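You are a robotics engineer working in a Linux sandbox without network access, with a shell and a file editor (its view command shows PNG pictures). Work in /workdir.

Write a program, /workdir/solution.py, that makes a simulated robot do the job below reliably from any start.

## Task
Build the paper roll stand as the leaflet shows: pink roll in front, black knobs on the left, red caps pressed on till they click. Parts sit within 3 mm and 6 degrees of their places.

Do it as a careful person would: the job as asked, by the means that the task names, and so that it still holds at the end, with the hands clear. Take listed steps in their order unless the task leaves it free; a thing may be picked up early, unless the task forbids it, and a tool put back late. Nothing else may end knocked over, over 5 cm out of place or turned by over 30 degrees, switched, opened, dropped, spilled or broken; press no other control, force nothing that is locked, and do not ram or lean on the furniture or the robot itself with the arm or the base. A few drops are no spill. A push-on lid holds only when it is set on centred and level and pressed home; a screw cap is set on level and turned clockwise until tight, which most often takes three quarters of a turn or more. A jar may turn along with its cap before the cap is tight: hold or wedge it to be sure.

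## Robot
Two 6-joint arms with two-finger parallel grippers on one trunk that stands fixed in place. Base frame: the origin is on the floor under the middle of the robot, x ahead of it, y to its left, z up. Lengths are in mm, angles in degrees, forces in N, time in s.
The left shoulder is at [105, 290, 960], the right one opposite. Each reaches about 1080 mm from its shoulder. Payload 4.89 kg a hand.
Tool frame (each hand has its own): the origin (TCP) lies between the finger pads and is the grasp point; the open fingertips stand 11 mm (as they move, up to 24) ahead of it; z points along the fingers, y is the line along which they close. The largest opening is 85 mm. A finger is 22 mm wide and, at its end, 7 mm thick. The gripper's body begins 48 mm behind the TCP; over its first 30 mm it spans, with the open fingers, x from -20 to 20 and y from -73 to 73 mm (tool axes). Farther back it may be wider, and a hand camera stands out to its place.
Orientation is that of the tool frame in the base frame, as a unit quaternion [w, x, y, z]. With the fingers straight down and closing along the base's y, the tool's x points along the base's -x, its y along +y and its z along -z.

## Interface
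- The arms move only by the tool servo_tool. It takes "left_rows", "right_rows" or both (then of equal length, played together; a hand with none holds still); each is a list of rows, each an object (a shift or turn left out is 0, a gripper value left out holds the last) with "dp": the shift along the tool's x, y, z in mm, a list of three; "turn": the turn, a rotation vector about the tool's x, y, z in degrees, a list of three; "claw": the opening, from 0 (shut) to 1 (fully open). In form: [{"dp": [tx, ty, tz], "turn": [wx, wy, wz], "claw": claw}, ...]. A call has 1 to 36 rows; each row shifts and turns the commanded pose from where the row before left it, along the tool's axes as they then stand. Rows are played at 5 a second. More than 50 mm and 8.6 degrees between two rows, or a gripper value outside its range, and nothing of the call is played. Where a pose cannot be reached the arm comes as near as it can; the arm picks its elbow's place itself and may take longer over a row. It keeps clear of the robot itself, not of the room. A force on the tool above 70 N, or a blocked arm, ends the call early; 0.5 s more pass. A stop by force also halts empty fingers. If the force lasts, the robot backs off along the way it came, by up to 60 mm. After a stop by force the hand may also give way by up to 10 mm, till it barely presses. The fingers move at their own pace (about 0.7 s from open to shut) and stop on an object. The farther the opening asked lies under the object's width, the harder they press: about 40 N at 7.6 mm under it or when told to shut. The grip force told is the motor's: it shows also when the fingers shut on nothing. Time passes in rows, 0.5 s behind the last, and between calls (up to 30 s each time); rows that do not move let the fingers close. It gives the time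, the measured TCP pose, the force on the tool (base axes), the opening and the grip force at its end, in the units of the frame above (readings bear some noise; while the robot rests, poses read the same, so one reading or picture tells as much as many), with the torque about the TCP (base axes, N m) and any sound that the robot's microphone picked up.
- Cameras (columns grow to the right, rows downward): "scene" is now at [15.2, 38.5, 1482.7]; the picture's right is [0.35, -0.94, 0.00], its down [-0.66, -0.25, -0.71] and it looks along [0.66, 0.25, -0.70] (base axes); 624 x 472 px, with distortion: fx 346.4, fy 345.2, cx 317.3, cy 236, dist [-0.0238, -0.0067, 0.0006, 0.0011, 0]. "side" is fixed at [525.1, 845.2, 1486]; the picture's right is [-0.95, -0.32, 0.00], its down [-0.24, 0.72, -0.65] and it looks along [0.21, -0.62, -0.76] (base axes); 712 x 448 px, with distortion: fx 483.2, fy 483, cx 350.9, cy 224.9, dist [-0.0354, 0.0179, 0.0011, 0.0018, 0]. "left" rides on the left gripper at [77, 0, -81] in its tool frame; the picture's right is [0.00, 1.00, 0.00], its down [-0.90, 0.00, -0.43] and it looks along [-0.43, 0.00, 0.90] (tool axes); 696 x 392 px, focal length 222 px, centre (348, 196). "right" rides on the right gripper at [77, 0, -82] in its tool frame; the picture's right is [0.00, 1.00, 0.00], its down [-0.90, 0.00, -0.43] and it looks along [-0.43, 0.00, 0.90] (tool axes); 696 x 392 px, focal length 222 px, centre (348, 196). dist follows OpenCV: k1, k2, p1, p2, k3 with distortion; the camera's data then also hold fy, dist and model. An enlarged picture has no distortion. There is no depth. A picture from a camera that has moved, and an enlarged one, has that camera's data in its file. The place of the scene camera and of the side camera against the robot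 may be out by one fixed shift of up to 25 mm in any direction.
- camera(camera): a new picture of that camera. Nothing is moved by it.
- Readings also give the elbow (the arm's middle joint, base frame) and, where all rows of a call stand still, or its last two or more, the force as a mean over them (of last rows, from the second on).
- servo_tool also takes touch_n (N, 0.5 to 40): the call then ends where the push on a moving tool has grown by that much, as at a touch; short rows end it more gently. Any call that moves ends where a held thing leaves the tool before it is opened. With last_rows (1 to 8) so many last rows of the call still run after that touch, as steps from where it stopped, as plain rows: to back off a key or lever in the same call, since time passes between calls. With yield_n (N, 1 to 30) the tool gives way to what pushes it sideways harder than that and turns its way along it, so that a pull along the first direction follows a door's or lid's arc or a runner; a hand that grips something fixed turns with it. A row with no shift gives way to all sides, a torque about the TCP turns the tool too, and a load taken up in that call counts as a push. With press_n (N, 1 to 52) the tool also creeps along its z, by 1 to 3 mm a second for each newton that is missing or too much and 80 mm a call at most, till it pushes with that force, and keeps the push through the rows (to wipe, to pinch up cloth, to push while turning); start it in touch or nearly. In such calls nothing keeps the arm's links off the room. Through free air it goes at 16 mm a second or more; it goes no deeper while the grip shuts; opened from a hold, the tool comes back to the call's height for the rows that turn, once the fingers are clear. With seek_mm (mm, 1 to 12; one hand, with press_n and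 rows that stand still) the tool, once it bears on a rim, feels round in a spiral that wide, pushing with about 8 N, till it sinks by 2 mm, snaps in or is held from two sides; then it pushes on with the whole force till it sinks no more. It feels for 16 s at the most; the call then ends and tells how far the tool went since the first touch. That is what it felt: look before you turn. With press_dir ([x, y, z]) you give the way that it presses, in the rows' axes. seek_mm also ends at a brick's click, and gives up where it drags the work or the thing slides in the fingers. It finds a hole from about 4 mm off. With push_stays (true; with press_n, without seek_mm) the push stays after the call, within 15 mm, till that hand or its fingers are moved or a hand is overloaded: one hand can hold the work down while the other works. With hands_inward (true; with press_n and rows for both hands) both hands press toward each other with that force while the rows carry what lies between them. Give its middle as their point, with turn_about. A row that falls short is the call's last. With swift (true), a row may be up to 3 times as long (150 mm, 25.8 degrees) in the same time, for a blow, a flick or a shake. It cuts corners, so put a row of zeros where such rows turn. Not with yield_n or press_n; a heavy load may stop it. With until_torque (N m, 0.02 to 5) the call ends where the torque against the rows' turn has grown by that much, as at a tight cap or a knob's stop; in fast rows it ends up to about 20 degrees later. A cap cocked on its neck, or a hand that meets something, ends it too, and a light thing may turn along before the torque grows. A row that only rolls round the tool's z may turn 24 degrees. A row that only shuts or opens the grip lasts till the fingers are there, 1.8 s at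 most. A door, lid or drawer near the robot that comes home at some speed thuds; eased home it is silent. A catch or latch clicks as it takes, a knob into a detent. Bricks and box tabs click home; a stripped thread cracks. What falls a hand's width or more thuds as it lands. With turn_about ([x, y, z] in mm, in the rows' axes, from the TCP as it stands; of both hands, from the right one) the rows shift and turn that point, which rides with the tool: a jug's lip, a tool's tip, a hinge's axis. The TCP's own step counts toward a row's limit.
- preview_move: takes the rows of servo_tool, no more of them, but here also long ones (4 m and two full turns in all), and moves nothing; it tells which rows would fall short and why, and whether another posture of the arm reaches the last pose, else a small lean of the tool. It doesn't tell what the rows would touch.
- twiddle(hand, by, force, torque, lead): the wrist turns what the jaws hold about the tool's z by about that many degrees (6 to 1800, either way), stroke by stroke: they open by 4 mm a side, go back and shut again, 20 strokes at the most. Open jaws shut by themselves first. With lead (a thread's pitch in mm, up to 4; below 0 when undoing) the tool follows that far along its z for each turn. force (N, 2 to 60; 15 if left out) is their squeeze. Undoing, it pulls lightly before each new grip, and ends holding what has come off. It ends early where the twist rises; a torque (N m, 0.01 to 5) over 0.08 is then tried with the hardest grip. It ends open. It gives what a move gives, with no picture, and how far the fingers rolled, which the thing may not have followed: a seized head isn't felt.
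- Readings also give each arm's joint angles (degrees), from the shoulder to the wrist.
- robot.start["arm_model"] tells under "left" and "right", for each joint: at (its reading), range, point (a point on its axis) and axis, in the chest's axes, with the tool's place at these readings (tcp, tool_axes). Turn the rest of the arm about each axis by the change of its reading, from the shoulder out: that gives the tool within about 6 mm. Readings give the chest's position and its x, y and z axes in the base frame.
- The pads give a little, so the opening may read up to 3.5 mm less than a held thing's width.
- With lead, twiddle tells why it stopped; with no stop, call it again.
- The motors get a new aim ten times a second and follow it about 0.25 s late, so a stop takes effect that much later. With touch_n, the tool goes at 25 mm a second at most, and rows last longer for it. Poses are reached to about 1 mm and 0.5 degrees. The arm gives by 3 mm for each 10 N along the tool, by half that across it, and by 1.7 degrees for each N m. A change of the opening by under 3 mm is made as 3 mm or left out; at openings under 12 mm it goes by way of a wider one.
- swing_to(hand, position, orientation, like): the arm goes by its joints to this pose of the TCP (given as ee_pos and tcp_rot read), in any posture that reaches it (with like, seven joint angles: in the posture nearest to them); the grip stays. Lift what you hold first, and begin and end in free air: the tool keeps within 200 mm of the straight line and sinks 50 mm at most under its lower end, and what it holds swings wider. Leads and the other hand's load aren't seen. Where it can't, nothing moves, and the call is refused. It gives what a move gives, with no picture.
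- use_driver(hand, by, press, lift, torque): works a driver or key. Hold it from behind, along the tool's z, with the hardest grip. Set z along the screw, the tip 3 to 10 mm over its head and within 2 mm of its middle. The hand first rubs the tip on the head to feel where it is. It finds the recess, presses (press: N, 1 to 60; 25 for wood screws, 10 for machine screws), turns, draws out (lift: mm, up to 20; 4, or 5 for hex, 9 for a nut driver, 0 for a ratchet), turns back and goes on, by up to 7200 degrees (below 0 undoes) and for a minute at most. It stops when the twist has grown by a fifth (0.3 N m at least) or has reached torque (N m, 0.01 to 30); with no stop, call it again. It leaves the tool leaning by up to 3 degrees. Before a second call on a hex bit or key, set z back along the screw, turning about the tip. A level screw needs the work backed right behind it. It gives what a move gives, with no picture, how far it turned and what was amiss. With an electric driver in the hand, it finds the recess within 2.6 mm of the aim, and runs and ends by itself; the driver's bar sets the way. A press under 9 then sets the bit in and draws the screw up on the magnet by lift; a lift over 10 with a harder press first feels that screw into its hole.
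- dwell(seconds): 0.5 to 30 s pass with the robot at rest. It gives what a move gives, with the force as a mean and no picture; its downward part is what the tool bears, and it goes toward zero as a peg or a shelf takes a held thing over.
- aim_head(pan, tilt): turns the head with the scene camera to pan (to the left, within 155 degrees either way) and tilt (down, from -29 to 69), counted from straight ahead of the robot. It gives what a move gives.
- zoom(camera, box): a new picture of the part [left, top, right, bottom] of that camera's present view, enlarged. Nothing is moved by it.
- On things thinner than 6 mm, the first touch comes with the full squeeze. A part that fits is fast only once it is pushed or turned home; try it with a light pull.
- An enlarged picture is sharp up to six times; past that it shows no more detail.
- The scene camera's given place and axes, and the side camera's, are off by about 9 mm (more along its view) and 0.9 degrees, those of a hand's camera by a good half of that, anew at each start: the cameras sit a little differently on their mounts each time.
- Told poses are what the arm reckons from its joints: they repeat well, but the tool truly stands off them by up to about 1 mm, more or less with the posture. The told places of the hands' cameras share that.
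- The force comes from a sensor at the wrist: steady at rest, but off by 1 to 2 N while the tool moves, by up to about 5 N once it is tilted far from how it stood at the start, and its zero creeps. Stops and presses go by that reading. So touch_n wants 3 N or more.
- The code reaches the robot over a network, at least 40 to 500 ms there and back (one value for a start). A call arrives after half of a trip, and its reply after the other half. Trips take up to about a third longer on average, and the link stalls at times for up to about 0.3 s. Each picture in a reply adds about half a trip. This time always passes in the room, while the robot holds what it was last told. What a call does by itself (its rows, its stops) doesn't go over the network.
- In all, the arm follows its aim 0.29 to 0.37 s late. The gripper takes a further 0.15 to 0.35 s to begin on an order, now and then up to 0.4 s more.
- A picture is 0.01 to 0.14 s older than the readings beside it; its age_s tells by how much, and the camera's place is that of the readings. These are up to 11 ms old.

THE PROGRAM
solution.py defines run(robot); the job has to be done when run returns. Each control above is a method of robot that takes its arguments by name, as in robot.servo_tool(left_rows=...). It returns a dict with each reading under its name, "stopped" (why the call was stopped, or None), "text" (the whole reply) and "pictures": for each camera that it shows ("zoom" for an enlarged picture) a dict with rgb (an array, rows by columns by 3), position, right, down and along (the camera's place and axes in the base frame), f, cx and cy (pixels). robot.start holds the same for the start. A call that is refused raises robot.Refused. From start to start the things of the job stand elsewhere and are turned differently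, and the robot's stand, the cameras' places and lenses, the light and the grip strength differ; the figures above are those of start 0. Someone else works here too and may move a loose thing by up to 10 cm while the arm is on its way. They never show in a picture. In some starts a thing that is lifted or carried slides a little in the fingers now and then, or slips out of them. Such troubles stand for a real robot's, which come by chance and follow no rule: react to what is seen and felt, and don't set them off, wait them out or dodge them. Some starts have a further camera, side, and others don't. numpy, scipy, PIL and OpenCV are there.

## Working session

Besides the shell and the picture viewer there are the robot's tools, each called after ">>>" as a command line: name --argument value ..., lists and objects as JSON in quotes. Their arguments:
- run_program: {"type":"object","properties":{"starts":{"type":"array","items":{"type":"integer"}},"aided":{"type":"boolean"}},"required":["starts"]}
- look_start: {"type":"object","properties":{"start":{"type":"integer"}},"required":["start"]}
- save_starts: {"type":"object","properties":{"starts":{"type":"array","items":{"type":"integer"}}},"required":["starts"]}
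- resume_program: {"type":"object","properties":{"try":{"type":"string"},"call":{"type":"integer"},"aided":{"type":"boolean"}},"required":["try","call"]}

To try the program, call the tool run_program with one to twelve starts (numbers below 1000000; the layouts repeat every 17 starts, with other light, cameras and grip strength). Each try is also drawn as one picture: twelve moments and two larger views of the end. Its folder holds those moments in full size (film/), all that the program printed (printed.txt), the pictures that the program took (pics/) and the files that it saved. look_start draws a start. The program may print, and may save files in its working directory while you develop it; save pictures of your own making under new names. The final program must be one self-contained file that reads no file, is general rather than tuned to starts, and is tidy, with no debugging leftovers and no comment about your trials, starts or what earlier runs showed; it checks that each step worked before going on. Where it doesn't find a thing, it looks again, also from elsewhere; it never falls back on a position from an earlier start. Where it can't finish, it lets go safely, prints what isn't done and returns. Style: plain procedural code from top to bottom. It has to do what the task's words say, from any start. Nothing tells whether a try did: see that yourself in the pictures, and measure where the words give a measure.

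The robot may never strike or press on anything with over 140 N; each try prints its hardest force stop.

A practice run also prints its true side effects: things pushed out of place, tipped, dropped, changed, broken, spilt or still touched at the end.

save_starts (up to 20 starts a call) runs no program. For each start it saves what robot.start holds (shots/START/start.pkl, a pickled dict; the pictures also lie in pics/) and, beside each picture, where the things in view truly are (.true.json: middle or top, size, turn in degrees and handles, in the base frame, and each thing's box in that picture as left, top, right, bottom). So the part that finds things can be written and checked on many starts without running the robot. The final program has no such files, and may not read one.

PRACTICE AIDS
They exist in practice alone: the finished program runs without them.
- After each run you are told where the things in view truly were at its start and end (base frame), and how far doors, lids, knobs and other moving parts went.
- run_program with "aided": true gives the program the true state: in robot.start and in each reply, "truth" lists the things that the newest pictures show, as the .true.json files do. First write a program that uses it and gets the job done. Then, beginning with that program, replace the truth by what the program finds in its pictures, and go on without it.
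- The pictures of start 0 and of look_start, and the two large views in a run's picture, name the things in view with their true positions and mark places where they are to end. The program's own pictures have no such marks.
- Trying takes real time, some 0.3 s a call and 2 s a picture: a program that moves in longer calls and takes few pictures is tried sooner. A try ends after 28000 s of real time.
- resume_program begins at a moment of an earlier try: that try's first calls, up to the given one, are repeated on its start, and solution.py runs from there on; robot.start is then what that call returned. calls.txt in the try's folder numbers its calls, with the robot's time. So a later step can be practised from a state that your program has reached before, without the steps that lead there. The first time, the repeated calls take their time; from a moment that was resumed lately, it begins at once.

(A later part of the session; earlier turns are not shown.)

```bash
cd /workdir; cat src/h_rolls.py
```

```text
# ---------------------------------------------------------------- rolls, spindles and caps

KNOB_GAP = 31  # between the knob and the roll while the two are carried
LANE = skin([box(-320, 110, -14, 14, -14, 14), box(-70, 70, -40, 40, -14, 34)], 8)  # the room that threading takes


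def fingertip_pushes(point, way):
    """Tool poses that put the edge of the shut fingertips at the point, to push along x (way 1) or against it."""
    poses = []
    for (slant, cost), swing in itertools.product(((60, 0), (75, 0.5), (45, 0.5)), (0, 25, 50, -25, 65)):
        sin, cos = np.sin(np.radians(slant)), np.cos(np.radians(slant))
        z = np.array([way * cos, 0, -sin])
        origin = -11 * np.array([way * sin, 0, cos]) - fingertip(0) * z
        for s in BOTH:
            G = frame(origin, z, s * Y)
            poses.append((shift(point) @ turn(X, swing) @ G, cost + abs(swing) / 25 + (way * G[0, 0] > 0)))
    return poses


def best_push(hand, spindle, way, length):
    """The best tool pose, in the spindle's frame, to push it by that length at its knob (way 1) or at its tip."""
    start = same_poses(spindle)[0]
    tools = fingertip_pushes((-20 if way > 0 else 202, 0, 0), way)
    for cost, G in sorted(((cost + reach_cost(hand, start @ G, 20), G) for G, cost in tools), key=lambda o: o[0]):
        poses = [start @ shift(way * x, 0, 0) @ G for x in (-12, length)]
        if cost < np.inf and all(spare_reach(hand, T) > 5 and clearance(hand, T, 0, [spindle], 8) > 2 for T in poses):
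            return G
    return None


def push_spindle(hand, spindle, way, length):
    """Pushes a spindle along itself with the shut fingertips, which stay at its end."""
    start, G = same_poses(spindle)[0], best_push(hand, spindle, way, length)
    if G is None:
        raise Trouble(f'the {hand} hand cannot get at {spindle}')
    travel(hand, start @ shift(-12 * way, 0, 0) @ G, 0)
    slide(hand, start @ shift(way * length, 0, 0) @ G, 3, touch_n=6)
    W['parts'][spindle]['T'] = start @ shift((inv(start) @ W[hand]['T'] @ inv(G))[0, 3], 0, 0)


def shift_spindle(spindle, by):
    """Has whichever hand gets at it push a spindle along itself; gives that hand."""
    way = np.sign(by)
    hand = min(W['hands'], key=lambda h: best_push(h, spindle, way, abs(by)) is None)
    take_over(hand)
    push_spindle(hand, spindle, way, abs(by))
    draw_back(hand, spindle, way)
    return hand


def draw_back(hand, spindle, way):
    slide(hand, shift(-12 * way * pose_of(spindle)[:3, 0]) @ W[hand]['aim'])


def threading_cost(hand, G, skip, T):
    """What it costs to thread a roll that lies at T, x the way the spindle goes in, with the grip G on the spindle."""
    reach = max(reach_cost(hand, T @ shift(x, 0, 0) @ G) for x in (-300, -130))
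    if reach == np.inf or min(clearance(hand, T @ shift(x, 0, 0) @ G, 28, skip, 8) for x in (-300, -225, -150)) < 6:
        return np.inf
    gap = gap_to_parts(apply(T, LANE), skip, 30)
    return reach + beyond_table(apply(T, [(-210, 0, 0)])) / 12 + (30 - gap) / 8 if gap > 6 else np.inf


def threading_spots(hand, grips, roll, spindle, moving=False):
    """The best poses on the table to thread a roll at, with their costs; beside the spindle, unless that is moving."""
    table, spots, best = W['table frame'], [], []
    for x, y, yaw in itertools.product(range(-400, 401, 25), range(-250, 101, 15), range(0, 360, 15)):
        T = table @ shift(x, y, 26) @ turn(Z, yaw)
        if beyond_table(apply(T, [(-65, -30, 0), (-65, 30, 0), (65, -30, 0), (65, 30, 0)])) < 10:
            spots.append((np.hypot(x, y) / 200 + beyond_table(apply(T, [(-210, 0, 0)])) / 12, T))
    for least, T in sorted(spots, key=lambda spot: spot[0]):
        if len(best) > 5 and least > best[5][1]:
            break
        line = apply(T, [(x, 0, -8) for x in range(-310, 101, 30)])
        beside = distance(SOLIDS['spindle'], apply(inv(pose_of(spindle)), line[8:])).min()
        if (moving or beside > 55) and gap_to_parts(line, [roll, spindle], 20) == 20:
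            take = min(reach_cost(W['hands'][0], T @ frame((0, 0, 12), -Z, s * Y)) for s in BOTH)
            cost = min(threading_cost(hand, G, [roll, spindle], T) + extra for G, extra in grips)
            best.append((T, norm((T - table)[:2, 3]) / 200 + take + cost))
            best.sort(key=lambda spot: spot[1])
    return [spot for spot in best[:6] if spot[1] < np.inf]


def lanes_for(roll, spindle):
    """The best poses to thread a roll at, wherever its spindle lies now."""
    return threading_spots(W['hands'][0], spindle_grips()[:6:2], roll, spindle, True)


def threading_grips(hand, spindle):
    """The best few grips for threading that the hand can take the spindle with where it lies."""
    ways = [choose_grip(hand, spindle, [grip], [(same_poses(spindle)[0], 0)]) for grip in spindle_grips()]
    ways = sorted(filter(None, ways), key=lambda way: way[0])[:4]
    return [(G, (cost - ways[0][0]) / 2) for cost, G, *_ in ways]


def shift_for_threading(roll, spindle):
    """Lays a spindle where it can be taken the right way for threading."""
    hand, grips = W['hands'][0], spindle_grips()[:6:2]
    for lane, _ in lanes_for(roll, spindle):
        W['parts']['way'] = {'kind': 'cradle', 'T': lane @ shift(0, 0, -26) @ turn(Z, 90)}
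        spots = free_spots(spindle, LIES['spindle'][1][0], [hand])
        del W['parts']['way']
        spots = serving(spindle, spots, [hand], grips, [(lane @ shift(-297, 0, 0), 0)])
        if able_hands(spindle, spindle_grips(True), spots):
            return move_to_table(spindle, spindle_grips(True), spots)
    raise Trouble(f'there is no room to thread the {roll}')


def lay_out(roll):
    """Gets a roll and a spindle to lie so that one hand can thread them; gives that hand and the spindle."""
    spare = sorted(set(NAMES['spindle']) - set(W['threaded'].values()),
                   key=lambda name: norm(middle_of(name) - shoulder(W['hands'][0])))
    for attempt in range(2):
        if attempt:
            shift_for_threading(roll, spare[0])
        for hand, spindle in itertools.product(W['hands'], spare):
            grips = threading_grips(hand, spindle)
            for (G, _), T in itertools.product(grips, [same_poses(roll)[0] @ turn(Z, a) for a in (0, 180)]):
                if on_table(roll) and threading_cost(hand, G, [roll, spindle], T) < 14:
                    W['parts'][roll]['T'] = T
                    return hand, spindle
            spots = threading_spots(hand, grips, roll, spindle) if grips else []
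            spots = [(T @ turn(Z, a), cost) for T, cost in spots for a in (0, 180)]
            if able_hands(roll, roll_grips(), spots):
                turned = move_to_table(roll, roll_grips(), spots) % 2
                W['parts'][roll]['T'] = pose_of(roll) @ turn(Z, 180 * turned)
                return hand, spindle
    raise Trouble(f'there is no room to thread the {roll}')


def sight(hand, roll, spindle):
    """Measures the spindle's tip and the roll's bore in one picture; gives how far the roll has moved along."""
    before = pose_of(roll)
    close = snap(hand, np.vstack([apply(pose_of(spindle), [(170, 0, 0)]), apply(before, [(-70, 0, 22)])]), 24)
    wide = snap(hand)
    track_in_hand(hand, spindle, [wide])
    track_in_hand(hand, spindle, [wide, close], np.eye(6)[[0, 2, 3, 4, 5]])
    if not track(roll, [close], np.eye(6)[[1, 2]], 12, 0, before):
        W['lost'].append(roll)
        raise Trouble(f'the {roll} is not where it was')


def thread(hand, spindle, roll):
    """Pushes a spindle into the roll that lies on the table, as far as the grip allows."""
    def goal(gap):
        return pose_of(roll) @ shift(-70 - gap, 0, -0.3)

    take_over(hand)
    grips = [(G, cost + min(30, threading_cost(hand, G, [roll, spindle], pose_of(roll)))) for G, cost in spindle_grips()]
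    pick_up(hand, spindle, grips, [(goal(227), 0)], [roll])
    travel(hand, tool_for(hand, spindle, goal(227)))
    sight(hand, roll, spindle)
    slide(hand, tool_for(hand, spindle, goal(212)), 5)
    sight(hand, roll, spindle)
    slide(hand, tool_for(hand, spindle, goal(207)), 5)
    slide(hand, tool_for(hand, spindle, goal(177)), 3, touch_n=5)
    rested = pose_of(roll)
    track(roll, [snap(hand, apply(rested, [(-70, 0, -26), (-40, 0, 26)]), 30)], np.eye(6)[:2], 30, 0, rested)
    pushed = (inv(rested) @ pose_of(roll))[0, 3]
    W['parts'][roll]['T'] = shift(0, 0, W['table'] + 26 - rested[2, 3]) @ pose_of(roll)
    if pushed > 12:
        slide(hand, tool_for(hand, spindle, rested @ shift(-70 - 227, 0, 0)), 5)
        raise Trouble(f'{spindle} missed the bore of the {roll}')
    slide(hand, tool_for(hand, spindle, rested @ shift(pushed - 70 - SPINDLE_GRIP - 20, 0, -0.8)), 5, touch_n=8)
    let_go(hand, 12, 60)
    W['parts'][spindle]['T'] = pose_of(roll) @ shift(-70 - SPINDLE_GRIP - 20, 0, -1.5)
    W['threaded'][roll] = spindle


def find_knob(roll, spindle, views):
    """Finds a spindle that sticks in a roll; gives the gap between its knob and the roll, None if there is none."""
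    fits = []
    for T, gap in itertools.product([same_poses(roll)[0] @ turn(Z, a) for a in (0, 180)], range(2, 190, 6)):
        guess = T @ shift(-70 - gap, 0, (-3.5 if gap > 70 else -1.5) * on_table(roll))
        freedom = [0] + [5] * (gap > 50) + [2] * (not on_table(roll))  # it can sit askew or bear the roll
        found, agree = fit('spindle', guess, views, np.eye(6)[freedom], [spindle], T)
        fits.append((agree + 0.12 * colour_agrees('spindle', found, views), found, T))
    merit, found, T = max(fits, key=lambda result: result[0])
    DEV['fits'] = fits  # DEV
    log('knob', merit, (inv(T) @ found)[:3, 3], 'view', views[0].get('id'))  # DEV
    if merit < 0.57:
        return None
    W['parts'][roll]['T'] = T
    W['parts'][spindle] = {'kind': 'spindle', 'T': found}
    return -70 - (inv(T) @ found)[0, 3]


def measure_gap(hand, roll):
    """Looks at a threaded roll; gives the gap between it and the knob."""
    spindle = W['threaded'][roll]
    ends = apply(pose_of(roll), list(itertools.product((-200, -120, -40, 30, 100), (-40, 40), [0])))
    views = [look_from_above(hand, apply(pose_of(roll), [-50, 0, 0]), 190, points=ends)]
    entry = W['parts'].pop(spindle)
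    gap = find_knob(roll, spindle, views) if track(roll, views, far=30, angle=15) else None
    if gap is None:
        W['parts'][spindle] = entry
        W['lost'] += [roll, spindle]
        raise Trouble(f'the {roll} with {spindle} is not where it was')
    return gap


def set_gap(roll):
    """Pushes the spindle through a roll until both its ends reach over the sides; gives the gap at the knob."""
    spindle, hand = W['threaded'][roll], W['hands'][0]
    take_over(hand)
    for _ in range(5):
        by = measure_gap(hand, roll) - KNOB_GAP
        if -7 < by < 6:
            return KNOB_GAP + by
        if on_table(roll) and any(best_push(h, spindle, np.sign(by), abs(by)) is not None for h in HANDS):
            hand = shift_spindle(spindle, by)
        else:
            hand = W['hands'][0]
            lanes = [(T @ turn(Z, 180 * (by < 0)), cost) for T, cost in lanes_for(roll, spindle)]
            move_to_table(roll, roll_grips(), lanes)
            take_over(hand)
    raise Trouble(f'{spindle} does not go through the {roll}')


def hang_roll(roll, y):
    """Threads a roll on the table and lays it between the sides with its spindle in their slots."""
    hand, place, axle = W['hands'][0], shift(0, y, AXLE_Z - 1.5), shift(KNOB_X, y, AXLE_Z)
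    if roll not in W['threaded']:
        thread(*lay_out(roll), roll)
    spindle = W['threaded'][roll]
    if not (lies_at(roll, place, 7) and lies_at(spindle, axle, 14)):
        aside = shift(-np.clip((29 - set_gap(roll)) / 2, 0, 1.5), 0, 0)
        goals = [(pose_of('base') @ shift(0, 0, 2) @ place, 0)]
        hand = hand_for(roll, roll_grips(), goals, [spindle])
        pick_up(hand, roll, roll_grips(), goals, riders=[spindle])
        seat(hand, roll, aside @ place, 50)
        let_go(hand, 5, 60)
    knob = on_stand(spindle)[0, 3]
    enter(roll, place)
    enter(spindle, axle)
    W['parts'][spindle]['T'] = pose_of('base') @ shift(knob, y, AXLE_Z)
    if max(inspect(hand, [roll, spindle], 15)) > 15:
        strike_off(roll, spindle)
        W['lost'] += [roll, spindle]
        raise Trouble(f'the {roll} does not hang in its place')


def push_home(roll):
    """Pushes a hung roll's spindle in from the left until the knob is at the side."""
    spindle = W['threaded'][roll]
    for _ in range(3):
        short = KNOB_X + 1.5 - on_stand(spindle)[0, 3]
        if short < 2:
            return
        if max(inspect(shift_spindle(spindle, short), [roll, spindle], 15)) > 15:
            break
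    raise Trouble(f'{spindle} does not go home')


def hang_rolls():
    for roll, y in zip(ROLLS, (-AXLE_Y, AXLE_Y)):
        if roll not in W['built']:
            hang_roll(roll, y)
        push_home(roll)


def dig_out(name):
    """Takes the pink roll down again for a part that has fallen in beside it, and lays both on the table."""
    strike_off(ROLLS[0], *riders_of(ROLLS[0]))
    for part in (ROLLS[0], name):
        move_to_table(part, holds(part), free_spots(part, LIES[KIND[part]][1][0], W['hands'][:1]))


def cap_places(y):
    return [(shift(CAP_X, y, AXLE_Z) @ turn(X, swing), abs(swing) / 20) for swing in (0, 20, 35, -20, 50)]


def cap_needs():
    presses = [(T @ G, a + b) for T, a in cap_places(AXLE_Y)[:3] for G, b in cap_grips()]
    return [('right', presses), ('left', fingertip_pushes((KNOB_X - 20, AXLE_Y, AXLE_Z), 1))]


def nudge_both(targets):
    reply = call('servo_tool', **{hand + '_rows': rows_for(W[hand]['aim'], [T] * 3) for hand, T in targets.items()})
    for hand, T in targets.items():
        W[hand].update(aim=T, samples=0)
    return reply


def press_cap(roll):
    """The right hand presses a cap on a roll's spindle until it clicks, while the left one backs the knob."""
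    spindle = W['threaded'][roll]
    places = cap_places(W['places'][spindle][1, 3])
    goals = [(pose_of('base') @ T, cost) for T, cost in places]
    caps = [name for name in NAMES['cap'] if name not in W['built']]
    cap = next((name for name in caps if choose_grip('right', name, cap_grips(), goals, [spindle])), None)
    if cap is None:
        cap = caps[0]
        spots = [spot for lie, _ in LIES['cap'][:2] for spot in free_spots(cap, lie, ['right'])]
        move_to_table(cap, cap_grips(True), serving(cap, spots, ['right'], cap_grips(), goals, [spindle]))
    take_over('right')
    place = places[pick_up('right', cap, cap_grips(), goals, [spindle])][0]

    def goal(x):
        return tool_for('right', cap, pose_of('base') @ shift(x, 0, 0) @ place)

    hover('right', lambda: goal(32))
    stand = pose_of('base')
    axis = stand[:3, 0]
    close = [snap('right', apply(stand @ place, [(-5, 0, 0), (55, 0, 0)]), 22)]
    track_in_hand('right', cap, close)
    push_spindle('left', spindle, 1, KNOB_X + 1.5 - on_stand(spindle)[0, 3])
    slide('right', goal(18), 5)
    slide('right', goal(7), 3, touch_n=8)
    home, start = W['left']['T'][:3, 3], W['right']['force']
    for _ in range(40):
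        reply = nudge_both({'right': shift(-1.5 * axis) @ W['right']['aim'],
                            'left': shift(0.9 * (home - W['left']['T'][:3, 3])) @ W['left']['aim']})
        R = stand[:3, :3]  # DEV
        log('press', on_stand(cap)[:3, 3] - place[:3, 3], 'F', (W['right']['force'] - start) @ R, 'L', (W['left']['T'][:3, 3] - home) @ R, W['left']['force'] @ R, W['right']['opening'])  # DEV
        clicked = any(sound in reply['text'] for sound in ('click', 'snap'))
        if clicked or reply['stopped'] or (W['right']['force'] - start) @ axis > 48:
            break
    nudge_both({'right': W['right']['T'], 'left': shift(-3 * axis) @ W['left']['T']})
    draw_back('left', spindle, 1)
    if not clicked:
        slide('right', goal(25), 3, touch_n=12)
        raise Trouble(f'{cap} did not click on')
    slide('right', goal(0), 3)
    let_go('right', 12, 50)
    enter(cap, place)
    enter(spindle, W['places'][spindle])


def centre(roll):
    """Brings a capped spindle and its roll to the middle of their play between the sides."""
    spindle, hand, pushed = W['threaded'][roll], W['hands'][0], False
    for allowed in (1.5, 1.5, 1.5, 2, 2.5):
        if max(inspect(hand, [roll, spindle], 5)) > 6:
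            break
        if on_stand(spindle)[0, 3] < KNOB_X - 1 and not pushed:
            hand, pushed = shift_spindle(spindle, KNOB_X + 0.5 - on_stand(spindle)[0, 3]), True
        elif abs(on_stand(roll)[0, 3]) > allowed:
            goals = [(pose_of('base') @ W['places'][roll], 0)]
            hand = hand_for(roll, roll_grips(), goals, [spindle])
            off = on_stand(roll)[0, 3]
            pick_up(hand, roll, roll_grips(), goals, [spindle], lift=1.5)
            slide(hand, shift(-off * pose_of('base')[:3, 0]) @ W[hand]['aim'], 2)
            slide(hand, shift(0, 0, -1.5) @ W[hand]['aim'])
            let_go(hand, 5, 60)
            enter(roll, W['places'][roll])
        else:
            return
    raise Trouble(f'the {roll} does not hang in the middle')
```

```bash
cd /workdir; cat src/e_looking.py; cat dev/t_drop.py
```

```text
# ---------------------------------------------------------------- keeping track of the parts

NAMES = {'base': ['base'], 'bar': ['bar 1', 'bar 2'], 'pink': ['pink roll'], 'side': ['side 1', 'side 2'],
         'brown': ['brown roll'], 'spindle': ['spindle 1', 'spindle 2'], 'cap': ['cap 1', 'cap 2']}
ROLLS = NAMES['pink'] + NAMES['brown']
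KIND = {name: kind for kind, names in NAMES.items() for name in names}
FACE = np.array([[(middle + x, -100, z) for x in range(-26, 27, 2) for z in range(13, 22)]  # the label and its flanks
                 for middle in (0, -66, 66)], float)


def pose_of(name):
    return W['parts'][name]['T']


def middle_of(name):
    return apply(pose_of(name), np.mean(BOUNDS[KIND[name]], 0))


def set_stand(T):
    """Enters a new pose of the base; the parts that are built in go along."""
    change = T @ inv(pose_of('base'))
    for name in ['base', *W['built']]:
        W['parts'][name]['T'] = change @ pose_of(name)


def set_table(height):
    """Enters a better height of the table; what lies loose on it goes along."""
    change = shift(0, 0, height - W['table'])
    for name in W['parts'].keys() - {'base', *W['built'], *W['left']['load'], *W['right']['load']}:
        W['parts'][name]['T'] = change @ pose_of(name)
    W.update({'table': height, 'table frame': change @ W['table frame']})


def looking_down(hand, target, lean, swing):
    """The tool pointing down, leaning out toward the target and swung about its own axis."""
    out = unit((target - shoulder(hand)) * [1, 1, 0])
    return turn(np.cross(Z, out), -lean) @ turn(Z, swing) @ frame([0, 0, 0], -Z, np.cross(Z, out))


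def view_pose(hand, target, height, aside, points):
    """A free pose of the hand whose camera looks down at the target from about that height and sees the points."""
    best, least = None, np.inf
    for lift, lean, swing in itertools.product((0, 50, 110), (0, 12, 25, 38), (0, -35, 35, -70, 70, -100, 100)):
        T = looking_down(hand, target, lean, aside + swing)
        sight = T[:3, :3] @ unit([-0.25, 0, 1])
        T[:3, 3] = target - sight * (height + lift) / -sight[2] - T[:3, :3] @ MOUNT[:3, 3]
        unseen = 0 if points is None else hidden(planned_view(hand, T), points, None).mean()
        if unseen < least and spare_reach(hand, T) > 10 and clearance(hand, T, 85, W[hand]['load']) > 20:
            best, least = T, unseen
    if best is None:
        raise Trouble(f'the {hand} hand has no place to look from')
    return best


def look_from_above(hand, target, height, aside=0.0, points=None):
    travel(hand, view_pose(hand, np.asarray(target, float), height, aside, points), 85)
    return snap(hand, points)


def track(name, views, freedom=ON_TABLE, far=15, angle=6, axes=None):
    """Corrects a part's pose from the views; gives how well it fits, 0 if it is not seen near where it was."""
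    kind = KIND[name]
    axes = shift(middle_of(name)) if axes is None else axes
    T, agree = fit_widely(kind, pose_of(name), views, freedom, [name], axes, far, angle)
    log('track', name, (inv(pose_of(name)) @ T)[:3, 3], rotvec(inv(pose_of(name)) @ T), agree, 'view', views[0].get('id'))  # DEV
    if agree < GOOD_FIT[kind]:
        return 0
    W['parts'][name]['T'] = T
    return agree


def track_stand(view):
    """Corrects the pose of the stand from a view, seeking farther if it is in doubt; false if it is not seen.

    What tilt the view shows is the camera's: 'levelled' gets the camera's pose that goes with the level stand.
    """
    stand, seen, best = pose_of('base'), None, 0.0
    for far, angle in ((0, 0), (15, 6), (120, 36)):
        T = fit_widely('stand', stand, [view], ON_TABLE, None, stand, far, angle)[0]
        T, agree = fit('stand', T, [view], ANY_WAY, None, T, (2.5, 1.5, 1, 1))
        log('stand', (inv(stand) @ T)[:3, 3], rotvec(inv(stand) @ T), agree, 'view', view.get('id'))  # DEV
        if agree > best + 0.05 and T[2, 2] > np.cos(np.radians(1.5)) and abs(T[2, 3] - W['table']) < 4:
            seen, best = T, agree
        if best > 0.7:
            break
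    if best < 0.58:
        return False
    pivot = np.clip(apply(inv(seen), view['tool'][:3, 3]), [-95, -75, 0], [95, 75, 50])
    set_stand(shift(apply(seen, pivot)) @ turn(Z, heading(seen[:, 0])) @ shift(-pivot))
    set_table((W['table'] + pose_of('base')[2, 3]) / 2)
    view['levelled'] = pose_of('base') @ inv(seen) @ view['T']
    return True


def find_stand(hand):
    """Looks at the stand from above, from more places if need be; gives the view that shows it."""
    for x, y, height, aside in ((0, 0, 250, 0), (0, -80, 330, 40), (0, -80, 330, -40), (90, 0, 330, 0), (-90, 0, 330, 0)):
        view = look_from_above(hand, pose_of('base')[:3, 3] + W['table frame'][:3, :3] @ [x, y, 40], height, aside)
        if track_stand(view):
            return view
    raise Trouble('the stand was not found')


def hover(hand, tool, opening=None):
    """Goes to the pose that tool() gives over the stand, and makes sure there that the stand is where it was."""
    for _ in range(4):
        stand = pose_of('base')
        travel(hand, tool(), opening)
        view = snap(hand)
        if not track_stand(view):
            if W[hand]['load']:
                break
            find_stand(hand)
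        elif apart(stand, pose_of('base'))[0] < 5:
            return view
    raise Trouble('the stand is not where it was')


def track_in_hand(hand, name, views, freedom=IN_PINCH):
    """Measures how a part lies between the fingers."""
    arm, kind = W[hand], KIND[name]
    T, agree = fit_widely(kind, pose_of(name), views, freedom, [name], arm['T'], 18, 21)
    if kind == 'bar':  # it is seen edge on, so a slide counts only if it shows clearly
        as_gripped = fit(kind, pose_of(name), views, FIXED, [name], reaches=(1.5,))
        log('   as gripped', as_gripped[1], 'full', agree)  # DEV
        T, agree = as_gripped if as_gripped[1] > agree - 0.3 else (T, agree)
    change = inv(arm['T']) @ T @ inv(arm['load'][name])
    log('in hand', name, change[:3, 3], rotvec(change), agree, 'view', views[0].get('id'))  # DEV
    if agree < GOOD_FIT[kind]:
        raise Trouble(f'{name} is not seen as it should lie in the fingers')
    for held in arm['load']:
        arm['load'][held] = change @ arm['load'][held]
        W['parts'][held]['T'] = arm['T'] @ arm['load'][held]


def kit_points():
    """Points on all the parts, in the table's frame."""
    return np.vstack([apply(inv(W['table frame']) @ pose_of(name), SKIN[kind]) for name, kind in KIND.items()])


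def mark_neighbours():
    """Whatever stands beside the kit begins some way off it, and beyond any part that has strayed there."""
    (low, high), x = W['extent'], kit_points()[:, 0]
    right, left = shift(max(high[0] + 70, x.max() + 15), 0, 0), shift(min(low[0] - 120, x.min() - 15), 0, 0) @ turn(Z, 180)
    for name, T in (('things on the right', right), ('things on the left', left)):
        W['parts'][name] = {'kind': 'neighbours', 'T': W['table frame'] @ T}


def mark_surroundings():
    """Keeps the hands off the rests, the leaflet behind the base and whatever stands beside the kit."""
    parts, table = W['parts'], W['table frame']
    for rest, names in (('rest', NAMES['spindle']), ('cradle', ROLLS)):
        middle = np.mean([middle_of(name) for name in names], 0)
        parts[rest] = {'kind': rest, 'T': shift(*middle[:2], W['table']) @ turn(Z, heading(pose_of(names[0])[:, 0]))}
    parts['leaflet'] = {'kind': 'leaflet', 'T': table @ shift(0, 140, 0)}
    points = kit_points()
    low, high = W['extent'] = points.min(0), points.max(0)
    W['hull'] = ConvexHull(apply(table, np.vstack([points, (low[0], 120, 0), (high[0], 120, 0)]))[:, :2]).equations
    mark_neighbours()


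def label_pose(hand, T, height):
    """A free pose of the hand whose camera sees the front face of a base at T; None if there is none."""
    face = apply(T, FACE.reshape(-1, 3)[::8])
    out = unit((face.mean(0) - shoulder(hand)) * [1, 1, 0])
    for slope, back, lean, swing in itertools.product((0.7, 0.45), (40, 120, 200), (0, 15, 30), (0, -45, 45, -90, 90)):
        tool = looking_down(hand, face.mean(0), lean, swing)
        tool[:3, 3] = face.mean(0) + height * (Z - slope * T[:3, 1]) - back * out - tool[:3, :3] @ MOUNT[:3, 3]
        if (unit(apply(tool, MOUNT[:3, 3]) - face.mean(0)) @ -T[:3, 1] > 0.3 and spare_reach(hand, tool) > 10
                and hidden(planned_view(hand, tool), face, ['base']).mean() < 0.05 and clearance(hand, tool, 85) > 20):
            return tool
    return None


def label_brightness(hand, T, height):
    """How much brighter the middle of the front face of a base at T is than its flanks; None if it cannot be seen."""
    tool = label_pose(hand, T, height)
    if tool is None:
        return None
    travel(hand, tool, 85)
    view = snap(hand, apply(T, FACE.reshape(-1, 3)))
    blue = sample(view, view['image'], project(view, apply(T, FACE))[0])[..., 2] / W[hand]['white'][2]
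    log('label', np.percentile(blue[0], 70), np.median(blue[1]), np.median(blue[2]), 'view', view.get('id'))  # DEV
    return np.percentile(blue[0], 70) - min(np.median(blue[1]), np.median(blue[2]))


def find_front(hand):
    """Turns the base's frame so that the face with the label is its front."""
    faces = sorted((pose_of('base') @ turn(Z, a) for a in (0, 180)), key=lambda T: T[:3, 1] @ (shoulder(hand) - T[:3, 3]))
    for height in (230, 290, 190):
        blank = []
        for k, T in enumerate(faces):
            mark = label_brightness(hand, T, height) if T[:3, 1] @ W['table frame'][:3, 1] > -0.85 else None
            if mark is not None and mark > 0.15:
                return set_stand(T)
            blank += [k] * int(mark is not None and mark < 0.07)
        if len(blank) == 1:
            return set_stand(faces[1 - blank[0]])
    raise Trouble('the label on the base was not found')


def find_base_roughly():
    """The base as the head camera shows it, turning the head if need be."""
    picture = W['robot'].start['pictures']['scene']
    for pan in (None, 0, 40, -40, 80, -80):
        if pan is not None:
            call('aim_head', pan=pan, tilt=42)
            picture = call('camera', camera='scene')['pictures']['scene']
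        view = make_view(picture)
        view['white'] = table_white([view])
        if search('base', [view], spots_round([450, 0], 900, 6), 0.5):
            return W['parts'].pop('base')['T']
    raise Trouble('the base was not found')


def table_frame(base):
    """At the base, square to it, with y away from the robot."""
    away = heading(base[:3, 3])
    return shift(*base[:2, 3], W['table']) @ turn(Z, away + wrap(heading(base[:3, 0]) - away, 90) - 90)


def spots_in_front(middle, radius):
    """Points of the table round the middle, as far back as the foot of the leaflet."""
    spots = spots_round(middle, radius, 3)
    return spots[apply(inv(W['table frame']), spots)[:, 1] < 165]


def park(hand):
    travel(hand, frame(shoulder(hand) + [400, 0, 140], -Z, Y), 85)


def take_over(hand):
    """Gets the other hand out of the way, and lets this one's camera see the colour of the table."""
    park(other(hand))
    if 'white' not in W[hand]:
        W[hand]['white'] = table_white([look_from_above(hand, apply(W['table frame'], [0, -40, 0]), 280)])


def survey():
    """Finds the whole kit with the hand that is nearer to it."""
    rough = find_base_roughly()
    hand = min(HANDS, key=lambda h: norm(rough[:3, 3] - shoulder(h)))
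    park(other(hand))
    for h in HANDS:
        for _ in range(3):
            if calibrate_camera(h):
                break
            slide(h, shift(-40, 0, 20) @ W[h]['aim'])
        else:
            raise Trouble(f'the {h} camera does not show the fingers')
    table = W['table frame'] = table_frame(rough)
    views = []
    for allowance, places in ((0, [(-340, -150, 220), (-190, -100, 230), (0, -100, 230), (170, -100, 230), (300, -130, 230)]),
                              (0.06, [(-130, -220, 260), (130, -220, 260)]),
                              (0.12, [(-260, -40, 280), (0, -30, 300), (260, -40, 280)])):
        for place in places:
            travel(hand, drawn_in(hand, frame(apply(table, place), -Z, -table[:3, 0]), 20), 85)
            views.append(snap(hand))
        W[hand]['white'] = table_white(views)
        for name in [name for name in KIND if name not in W['parts']]:
            if search(name, views, spots_in_front(table[:3, 3], 520), GOOD_FIT[KIND[name]] - allowance) and name == 'base':
                W['parts']['base']['T'] = fit('base', pose_of('base'), views, ON_LEVEL)[0]
                W['table'] = pose_of('base')[2, 3]
                log('table', W['table'])  # DEV
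        if all(name in W['parts'] for name in KIND):
            break
    else:
        raise Trouble('not found: ' + ', '.join(name for name in KIND if name not in W['parts']))
    for name in KIND:
        track(name, views, ON_LEVEL if 'roll' in name else ON_TABLE, far=0, angle=0)
    W['table frame'] = table_frame(pose_of('base'))
    mark_surroundings()
    find_front(hand)
    W['hands'] = hand, other(hand)


_play, _close_on = play, close_on
DROP = {'left': None, 'right': None, 'n': 0}
def close_on(hand, width):
    _close_on(hand, width)
    if 'rng' not in DROP:
        DROP['rng'] = np.random.default_rng(int(abs(W['robot'].start['left_ee_pos'][0] * 1000 + W['robot'].start['pictures']['scene']['f'] * 7919)))
    r = DROP['rng']
    DROP[hand] = int(r.integers(4, 22)) if DROP['n'] < 3 and r.random() < 0.25 else None
def play(hand, poses, opening=None, loaded=False, **options):
    poses = list(poses)
    if W[hand]['load'] and DROP[hand] is not None and not options:
        k = DROP[hand]
        if len(poses) <= k:
            DROP[hand] -= len(poses)
        else:
            DROP[hand] = None; DROP['n'] += 1
            batch = poses[:k + 2]
            rows = rows_for(W[hand]['aim'], batch) + [{}, {}, {}]
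            rows[max(0, k - 2)]['claw'] = min(1, (W[hand]['opening'] + 16) / 85)
            names = list(W[hand]['load'])
            call('servo_tool', **{hand + '_rows': rows}); W[hand]['aim'] = batch[-1]
            W[hand]['load'] = {}
            W['lost'] += names
            log('TEST DROP', names, W[hand]['T'][:3, 3])
            raise Trouble(f'{names[0]} slipped (test)')
    elif not W[hand]['load']:
        DROP[hand] = None
    return _play(hand, poses, opening, loaded, **options)
```

```bash
cd /workdir; cat src/c_vision.py src/y_dev.py; cat dev/m.py | head -30
```

```text
# ---------------------------------------------------------------- pictures

MOUNT = frame([77, 0, -81], [-0.4301, 0, 0.9028], [-0.9028, 0, -0.4301])
FOCAL, COLUMNS, ROWS = 222.0, 696, 392
ON_TABLE = np.eye(6)[[0, 1, 5]]  # freedoms of a fit: shifts along, then turns about the three axes
ON_LEVEL = np.eye(6)[[0, 1, 2, 5]]
IN_PINCH = np.eye(6)[[0, 2, 4]]
ANY_WAY = np.eye(6)
FIXED = np.zeros((1, 6))
FINE = (5, 3.5, 2.5, 1.5, 1, 1)  # how far a fit looks for edges, round by round


def make_view(picture, hand=None):
    rgb = np.asarray(picture['rgb'])
    f, cx, cy = picture['f'], picture['cx'] - 0.5, picture['cy'] - 0.5
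    if picture.get('dist') is not None:
        lens = np.array([[f, 0, cx], [0, picture.get('fy', f), cy], [0, 0, 1]])
        rgb = cv2.undistort(rgb, lens, np.array(picture['dist']), None, np.array([[f, 0, cx], [0, f, cy], [0, 0, 1]]))
    view = {'f': f, 'centre': np.array([cx, cy]), 'size': np.array(rgb.shape[1::-1]), 'hand': hand,
            'image': cv2.GaussianBlur(rgb.astype(np.float32), (0, 0), 0.8)}
    if hand:
        view.update(tool=W[hand]['T'], opening=W[hand]['opening'], T=W[hand]['T'] @ W[hand]['mount'])
    else:
        view['T'] = frame(picture['position'], picture['along'], np.array(picture['down']))
    dev_view(view, rgb)  # DEV
    return view


def project(view, points):
    q = (points - view['T'][:3, 3]) @ view['T'][:3, :3]
    depth = np.maximum(q[..., 2], 1.0)
    return view['f'] * q[..., :2] / depth[..., None] + view['centre'], depth


def in_picture(view, pixels, border=3):
    return ((pixels > border) & (pixels < view['size'] - 1 - border)).all(-1)


def planned_view(hand, tool):
    """The geometry of the whole picture that the hand's camera would take with the tool at that pose."""
    size = np.array([COLUMNS, ROWS])
    return {'T': tool @ W[hand]['mount'], 'f': FOCAL, 'centre': size / 2, 'size': size, 'hand': hand, 'tool': tool,
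            'opening': 85}


def snap(hand, points=None, margin=12.0):
    """A picture of the hand's camera, enlarged round the points if some are given."""
    if points is not None:
        pixels, depth = project(planned_view(hand, W[hand]['T']), np.asarray(points))
        pad = (margin * FOCAL / depth)[:, None]
        low = np.clip((pixels - pad).min(0), 0, [COLUMNS, ROWS])
        high = np.clip((pixels + pad).max(0), 0, [COLUMNS, ROWS])
        half = np.array([COLUMNS, ROWS]) / 2 * max(*((high - low) / [COLUMNS, ROWS]), 0.2)
        if half[0] < 0.45 * COLUMNS:
            middle = np.clip((low + high) / 2, half, [COLUMNS, ROWS] - half)
            corners = [int(round(v)) for v in (*(middle - half), *(middle + half))]
            return make_view(call('zoom', camera=hand, box=corners)['pictures']['zoom'], hand)
    return make_view(call('camera', camera=hand)['pictures'][hand], hand)


def along_lines(lines, gap):
    """Points and directions along straight edges."""
    points, directions = [np.zeros((0, 3))], [np.zeros((0, 3))]
    for a, b in np.array(lines, float):
        count = max(1, int(round(norm(b - a) / gap)))
        points.append(a + (b - a) * ((np.arange(count) + 0.5) / count)[:, None])
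        directions.append(np.tile(unit(b - a), (count, 1)))
    return np.vstack(points), np.vstack(directions)


def along_circles(circles, gap):
    """Points and directions along circles round the x axis."""
    points, directions = [], []
    for x, radius in circles:
        a = np.linspace(0, 2 * np.pi, int(2 * np.pi * radius / gap), endpoint=False)
        points.append(np.c_[np.full(len(a), x), radius * np.cos(a), radius * np.sin(a)])
        directions.append(np.c_[0 * a, -np.sin(a), np.cos(a)])
    return np.vstack(points), np.vstack(directions)


def plate_edges(half_profile, half_thickness, order):
    """Edges of a plate with a mirrored profile; order sorts (across, along, up) into (x, y, z)."""
    profile = half_profile + [(-a, b) for a, b in half_profile[::-1]]
    lines = [((-half_thickness, *p), (half_thickness, *p)) for p in profile]
    for p, q in zip(profile, profile[1:] + profile[:1]):
        if norm(np.subtract(p, q)) > 5.5:
            lines += [((s * half_thickness, *p), (s * half_thickness, *q)) for s in BOTH]
    return along_lines(np.array(lines)[..., order], 3.5)


def base_edges():
    lines = []
    for s in BOTH:
        lines += [((-106, 100 * s, z), (106, 100 * s, z)) for z in (0, 24)]
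        lines += [((115 * s, -91, z), (115 * s, 91, z)) for z in (0, 24)]
        lines += [((x * s, -84, 24), (x * s, 84, 24)) for x in (72.65, 93.45)]
        lines += [((74 * s, 85.43 * t, 24), (92 * s, 85.43 * t, 24)) for t in BOTH]
    return along_lines(lines, 5)


def finger_edges(opening):
    h, lines = opening / 2, []
    for s in BOTH:
        lines += [((-10.88, s * h, -18.6), (-10.88, s * h, 5.4)), ((-6, s * h, 11.36), (6, s * h, 11.36)),
                  ((10.88, s * (h + 6.69), -23.6), (10.88, s * (h + 6.69), 5.4)),
                  ((10.88, s * (h + 1.6), -23.6), (10.88, s * (h + 1.6), 5.4)),
                  ((10.88, s * (h + 2), -25.97), (10.88, s * (h + 6.5), -25.97)),
                  ((9.58, s * (h + 1.5), 10.06), (9.58, s * (h + 6), 10.06))]
    return along_lines(lines, 1.0)


def bar_edges():
    """Only its ends tell where a bar lies along itself, so they get many points."""
    ends = along_lines([((106 * s, -4, 22), (106 * s, 4, 22)) for s in BOTH], 0.5)
    return [np.vstack(pair) for pair in zip(plate_edges(BAR_PROFILE, 6, [1, 0, 2]), ends)]


ROLL_EDGES = along_circles([(70 * s, r) for s in BOTH for r in (26, 12)], 3)
EDGES = {'base': base_edges(), 'side': plate_edges(SIDE_PROFILE, 10, [0, 1, 2]),
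         'bar': bar_edges(), 'pink': ROLL_EDGES, 'brown': ROLL_EDGES,
         'spindle': along_circles([(-20, 10.6), (-17.7, 13), (0, 13), (198.5, 8), (202, 6.2)], 2),
         'cap': along_circles([(0, 8), (0, 13), (19.6, 13), (21.8, 10.6)], 2)}


def own_edges(kind, T, view):
    """The edges of a part at T that face the camera: points on them and their directions."""
    points, directions = EDGES[kind]
    eye = apply(inv(T), view['T'][:3, 3])
    for axis, centre, half in SOLIDS[kind]:
        if axis is not None and norm(eye[1:]) > half[1] + 1:
            around = np.arctan2(eye[2], eye[1]) + np.arccos(half[1] / norm(eye[1:])) * np.array(BOTH)
            rim = half[1] * np.c_[np.cos(around), np.sin(around)]
            lines = [((centre[0] - half[0] + 2, *p), (centre[0] + half[0] - 2, *p)) for p in rim]
            more = along_lines(lines, 2 if half[0] < 20 else 4)
            points, directions = np.vstack([points, more[0]]), np.vstack([directions, more[1]])
    seen = ~blocked(SOLIDS[kind], eye, points, -0.7 if kind in ('spindle', 'cap') else -0.25)
    return apply(T, points[seen]), directions[seen] @ T[:3, :3].T


def outline(kind, T, view, skip=None):
    """The edges of a part at T that the view shows; with skip, the other known parts hide them too."""
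    if kind == 'fingers':
        points, directions = finger_edges(view['opening'])
        return apply(T, points), directions @ T[:3, :3].T
    if kind == 'stand':
        change = T @ inv(W['parts']['base']['T'])
        members = [name for name in W['built'] if W['parts'][name]['kind'] in ('side', 'bar')]
        edges = [outline(W['parts'][name]['kind'], W['parts'][name]['T'], view, [name]) for name in ['base', *members]]
        return apply(change, np.vstack([e[0] for e in edges])), np.vstack([e[1] for e in edges]) @ change[:3, :3].T
    points, directions = own_edges(kind, T, view)
    seen = ~hidden(view, points, skip)
    return points[seen], directions[seen]


def hidden(view, points, skip):
    covers = [(gripper_solids(view['opening']), view['tool'], 1.2)] if view['hand'] else []
    if skip is not None:
        covers += [(SOLIDS[p['kind']], p['T'], 0.6) for name, p in W['parts'].items()
                   if name not in skip and p['kind'] in EDGES]
    out = ~in_picture(view, project(view, points)[0])
    for solids, T, grow in covers:
        back = inv(T)
        out |= blocked(solids, apply(back, view['T'][:3, 3]), apply(back, points), grow)
    return out


def edge_normals(view, points, directions):
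    pixels, depth = project(view, points)
    tangent = unit(project(view, points + 0.1 * directions)[0] - pixels)
    return pixels, tangent[..., ::-1] * [-1, 1], depth


def edge_offsets(view, pixels, normals, reach):
    """How far along each normal the picture's nearest strong edge lies, and whether there is one."""
    steps = np.arange(-int(2 * reach) - 3, int(2 * reach) + 3.1) / 2
    spots = pixels[:, None] + steps[:, None] * normals[:, None]
    colours = np.stack([map_coordinates(view['image'][..., k], [spots[..., 1], spots[..., 0]], order=1, mode='nearest')
                        for k in range(3)], -1)
    slope = norm(colours[:, 2:] - colours[:, :-2], axis=-1)
    a, b, c, steps = slope[:, :-2], slope[:, 1:-1], slope[:, 2:], steps[2:-2]
    merit = np.where((b >= a) & (b > c) & (b > 4.5), np.sqrt(b) * np.exp(-(steps / reach) ** 2), 0)
    best = np.arange(len(pixels)), merit.argmax(1)
    a, b, c = a[best], b[best], c[best]
    return steps[best[1]] + 0.25 * (a - c) / np.minimum(a - 2 * b + c, -1e-6), merit[best] > 0


def fit(kind, T, views, freedom=ON_TABLE, skip=None, axes=None, reaches=FINE):
    """Moves a part's pose until its edges lie on those in the views; gives the pose and the share that agree.

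    The freedoms count along the given axes (a pose, whose origin is the pivot), else upright at the part.
    """
    agree = 0.0
    axes = shift(T[:3, 3]) if axes is None else axes
    shifts, turns = freedom[:, :3] @ axes[:3, :3].T, freedom[:, 3:] @ axes[:3, :3].T
    for reach in reaches:
        slopes, offsets, scales, total = [], [], [], 0
        for view in views:
            points, directions = outline(kind, T, view, skip)
            if len(points) < 5:
                continue
            pixels, normals, depth = edge_normals(view, points, directions)
            span = max(1.5, reach * view['f'] / np.median(depth))
            offset, found = edge_offsets(view, pixels, normals, span)
            speeds = shifts[:, None] + np.cross(np.radians(turns)[:, None], points - axes[:3, 3])
            slope = 100 * ((project(view, points + 0.01 * speeds)[0] - pixels) * normals).sum(-1).T
            slopes.append(slope[found])
            offsets.append(offset[found])
            scales.append(np.full(found.sum(), max(0.45, span / 4)))
            total += len(points)
        if sum(map(len, offsets)) < 12:
            return T, 0.0
        slopes, offsets, scales = np.vstack(slopes), np.concatenate(offsets), np.concatenate(scales)
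        change = np.zeros(len(freedom))
        for narrow in (2.0, 1.4, 1.0, 1.0):
            weights = 1 / (1 + ((offsets - slopes @ change) / (narrow * scales)) ** 2)
            weighted = slopes.T * weights
            change = np.linalg.solve(weighted @ slopes + 0.5 * np.eye(len(freedom)), weighted @ offsets)
        T = shift(axes[:3, 3] + change @ shifts) @ turn(change @ turns) @ shift(-axes[:3, 3]) @ T
        agree = (abs(offsets - slopes @ change) < 1.5 * scales).sum() / total
    return T, agree


def edge_map(view, blur):
    """The picture's edges as a field of doubled angles, each of about unit strength."""
    if ('edges', blur) not in view:
        gx, gy = (cv2.Sobel(view['image'], cv2.CV_32F, *d, scale=1 / 8) for d in ((1, 0), (0, 1)))
        xx, yy, xy = (gx * gx).sum(-1), (gy * gy).sum(-1), (gx * gy).sum(-1)
        strength = xx + yy
        field = np.dstack([xx - yy, 2 * xy]) / (strength + 0.3 * cv2.dilate(strength, np.ones((5, 5))) + 30)[..., None]
        view['edges', blur] = cv2.GaussianBlur(field, (0, 0), blur)
    return view['edges', blur]


def sample(view, image, pixels):
    spots = np.clip(np.rint(pixels), 0, view['size'] - 1).astype(int)
    return image[spots[..., 1], spots[..., 0]]


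def edge_scores(view, points, directions, offsets, blur):
    """For each of many offsets of the points, the sum of how well they lie on the picture's edges."""
    n = edge_normals(view, points + offsets.mean(0), directions)[1]
    doubled = np.c_[n[:, 0] ** 2 - n[:, 1] ** 2, 2 * n[:, 0] * n[:, 1]]
    pixels = project(view, points + offsets[:, None])[0]
    return ((sample(view, edge_map(view, blur), pixels) * doubled).sum(-1) * in_picture(view, pixels)).sum(1)


def fit_widely(kind, T, views, freedom, skip, axes, far=15, angle=6):
    """Like fit, but if that is in doubt, it tries shifts and turns up to these limits to start from."""
    best = fit(kind, T, views, freedom, skip, axes)
    if best[1] > 0.85 or not far:
        return best
    shifts = [row[:3] @ axes[:3, :3].T for row in freedom if row[:3].any()][:2]
    pivots = [row[3:] @ axes[:3, :3].T for row in freedom if row[3:].any()][-1:]
    steps = np.arange(-far, far + 0.1, max(1.5, far / 40))
    offsets = np.array(list(itertools.product(steps, repeat=len(shifts)))) @ shifts
    edges = [outline(kind, T, view, skip) for view in views]
    found = []
    for a in np.arange(-angle, angle + 0.1, max(1.5, angle / 18)) if pivots else [0]:
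        change = shift(axes[:3, 3]) @ turn((pivots or [Z])[0], a) @ shift(-axes[:3, 3])
        scores = np.zeros(len(offsets))
        for view, (points, directions) in zip(views, edges):
            keep = slice(None, None, 1 + len(points) // 150)
            if len(points):
                scores += edge_scores(view, apply(change, points[keep]), directions[keep] @ change[:3, :3].T, offsets, 2.5)
        found.append((scores.max(), shift(offsets[scores.argmax()]), change))
    for _, moved, turned in sorted(found, key=lambda item: -item[0])[:4]:
        trial = fit(kind, moved @ turned @ T, views, freedom, skip, moved @ axes, FINE[1:])
        if trial[1] > best[1] + 0.03:
            best = trial
    return best


def calibrate_camera(hand):
    """Finds how the hand's camera sits on its mount from a picture of the open fingers."""
    W[hand]['mount'] = MOUNT
    view = make_view(call('zoom', camera=hand, box=[174, 196, 522, 392])['pictures']['zoom'], hand)
    tool = view['tool']
    points, directions = outline('fingers', tool, view)
    offsets = np.array(list(itertools.product(np.arange(-16, 16.1, 1.0), repeat=3)))
    scores = np.concatenate([edge_scores(view, points[::2], directions[::2], part, 2.0)
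                             for part in np.array_split(offsets, 12)])
    fits = [fit('fingers', shift(offsets[k]) @ tool, [view], ANY_WAY, reaches=(1.2, 1, 0.8, 0.6, 0.5, 0.4, 0.4, 0.4))
            for k in np.argsort(-scores)[:8]]
    seen_at, agree = max(fits, key=lambda result: result[1])
    W[hand]['mount'] = inv(seen_at) @ view['T']
    log('camera', hand, (inv(MOUNT) @ W[hand]['mount'])[:3, 3], rotvec(inv(MOUNT) @ W[hand]['mount']), agree)  # DEV
    return agree > 0.6 and apart(MOUNT, W[hand]['mount'])[1] < 4


import pickle, time  # DEV
DEV = {'views': [], 'log': None, 'tag': ''}  # DEV
np.set_printoptions(suppress=True, precision=2, linewidth=200)  # DEV


def log(*words):  # DEV
    if DEV['log'] is None: DEV['log'] = open('log.txt', 'w')  # DEV
    words = [round(float(w), 2) if isinstance(w, (float, np.floating)) else w for w in words]  # DEV
    print(f"[{W.get('reply', {}).get('t', 0):.0f}|{DEV.get('n', 0)}]", *words, file=DEV['log'], flush=True)  # DEV


def dev_call(control, arguments, reply):  # DEV
    DEV['n'] = DEV.get('n', 0) + 1  # DEV
    if reply.get('truth'): DEV['truth'] = reply['truth']  # DEV
    extra = [l for l in reply['text'].split('\n') if l and not l.startswith(('t:', 'left_', 'right_', 'chest', 'head pan', 'left joints', 'right joints'))]  # DEV
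    if control == 'servo_tool' and (extra or len(arguments) > 1):  # DEV
        h = 'left' if 'left_rows' in arguments else 'right'  # DEV
        log('   ', h, {k: v for k, v in arguments.items() if 'rows' not in k}, W[h]['T'][:3, 3], 'F', W[h]['force'], 'w', W[h]['opening'], ' | '.join(extra).replace('; the commanded pose now lies on the row\'s line, as far along as the tool got', '')[:330])  # DEV


def dev_view(view, rgb):  # DEV
    if DEV.get('off'): return  # DEV
    d = {k: v for k, v in view.items() if k != 'image'}  # DEV
    d.update(png=cv2.imencode('.png', rgb)[1], truth=DEV.get('truth'), parts={n: dict(p) for n, p in W.get('parts', {}).items()}, n=DEV.get('n', 0), table=W.get('table'))  # DEV
    view['id'] = d['id'] = len(DEV['views']); DEV['views'].append(0)  # DEV
    with open('views.pkl', 'ab') as f: pickle.dump(d, f)  # DEV




def save_state(tag):  # DEV
    pickle.dump({k: v for k, v in W.items() if k != 'robot'}, open(f'W_{tag}.pkl', 'wb')); log('SAVED', tag)  # DEV


def load_state(robot, path, n):  # DEV
    W.update(pickle.load(open(path, 'rb'))); W['robot'] = robot; DEV['n'] = n  # DEV


"""python dev/m.py scale cols run:id:names ..."""
import sys; sys.path.insert(0,'/workdir/dev')
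from vt import *
s=float(sys.argv[1]); ims=[]; C={}
for a in sys.argv[3:]:
    r,i,*n=a.split(':'); n=n[0].replace('_',' ').split(',') if n else []
    L=C.setdefault(r,None) or C.__setitem__(r,loadv(r)) or C[r]; v=L[int(i)]
    w=L[min(v['id']+1,len(L)-1)] if 'next' in n else v
    ims.append(draw(v,[(p['kind'],p['T']) for k,p in w['parts'].items() if k in n or 'all' in n and p['kind'] in EDGES],s*696/v['size'][0],label=r[-2:]+':'+i))
mont(ims,int(sys.argv[2]))
```

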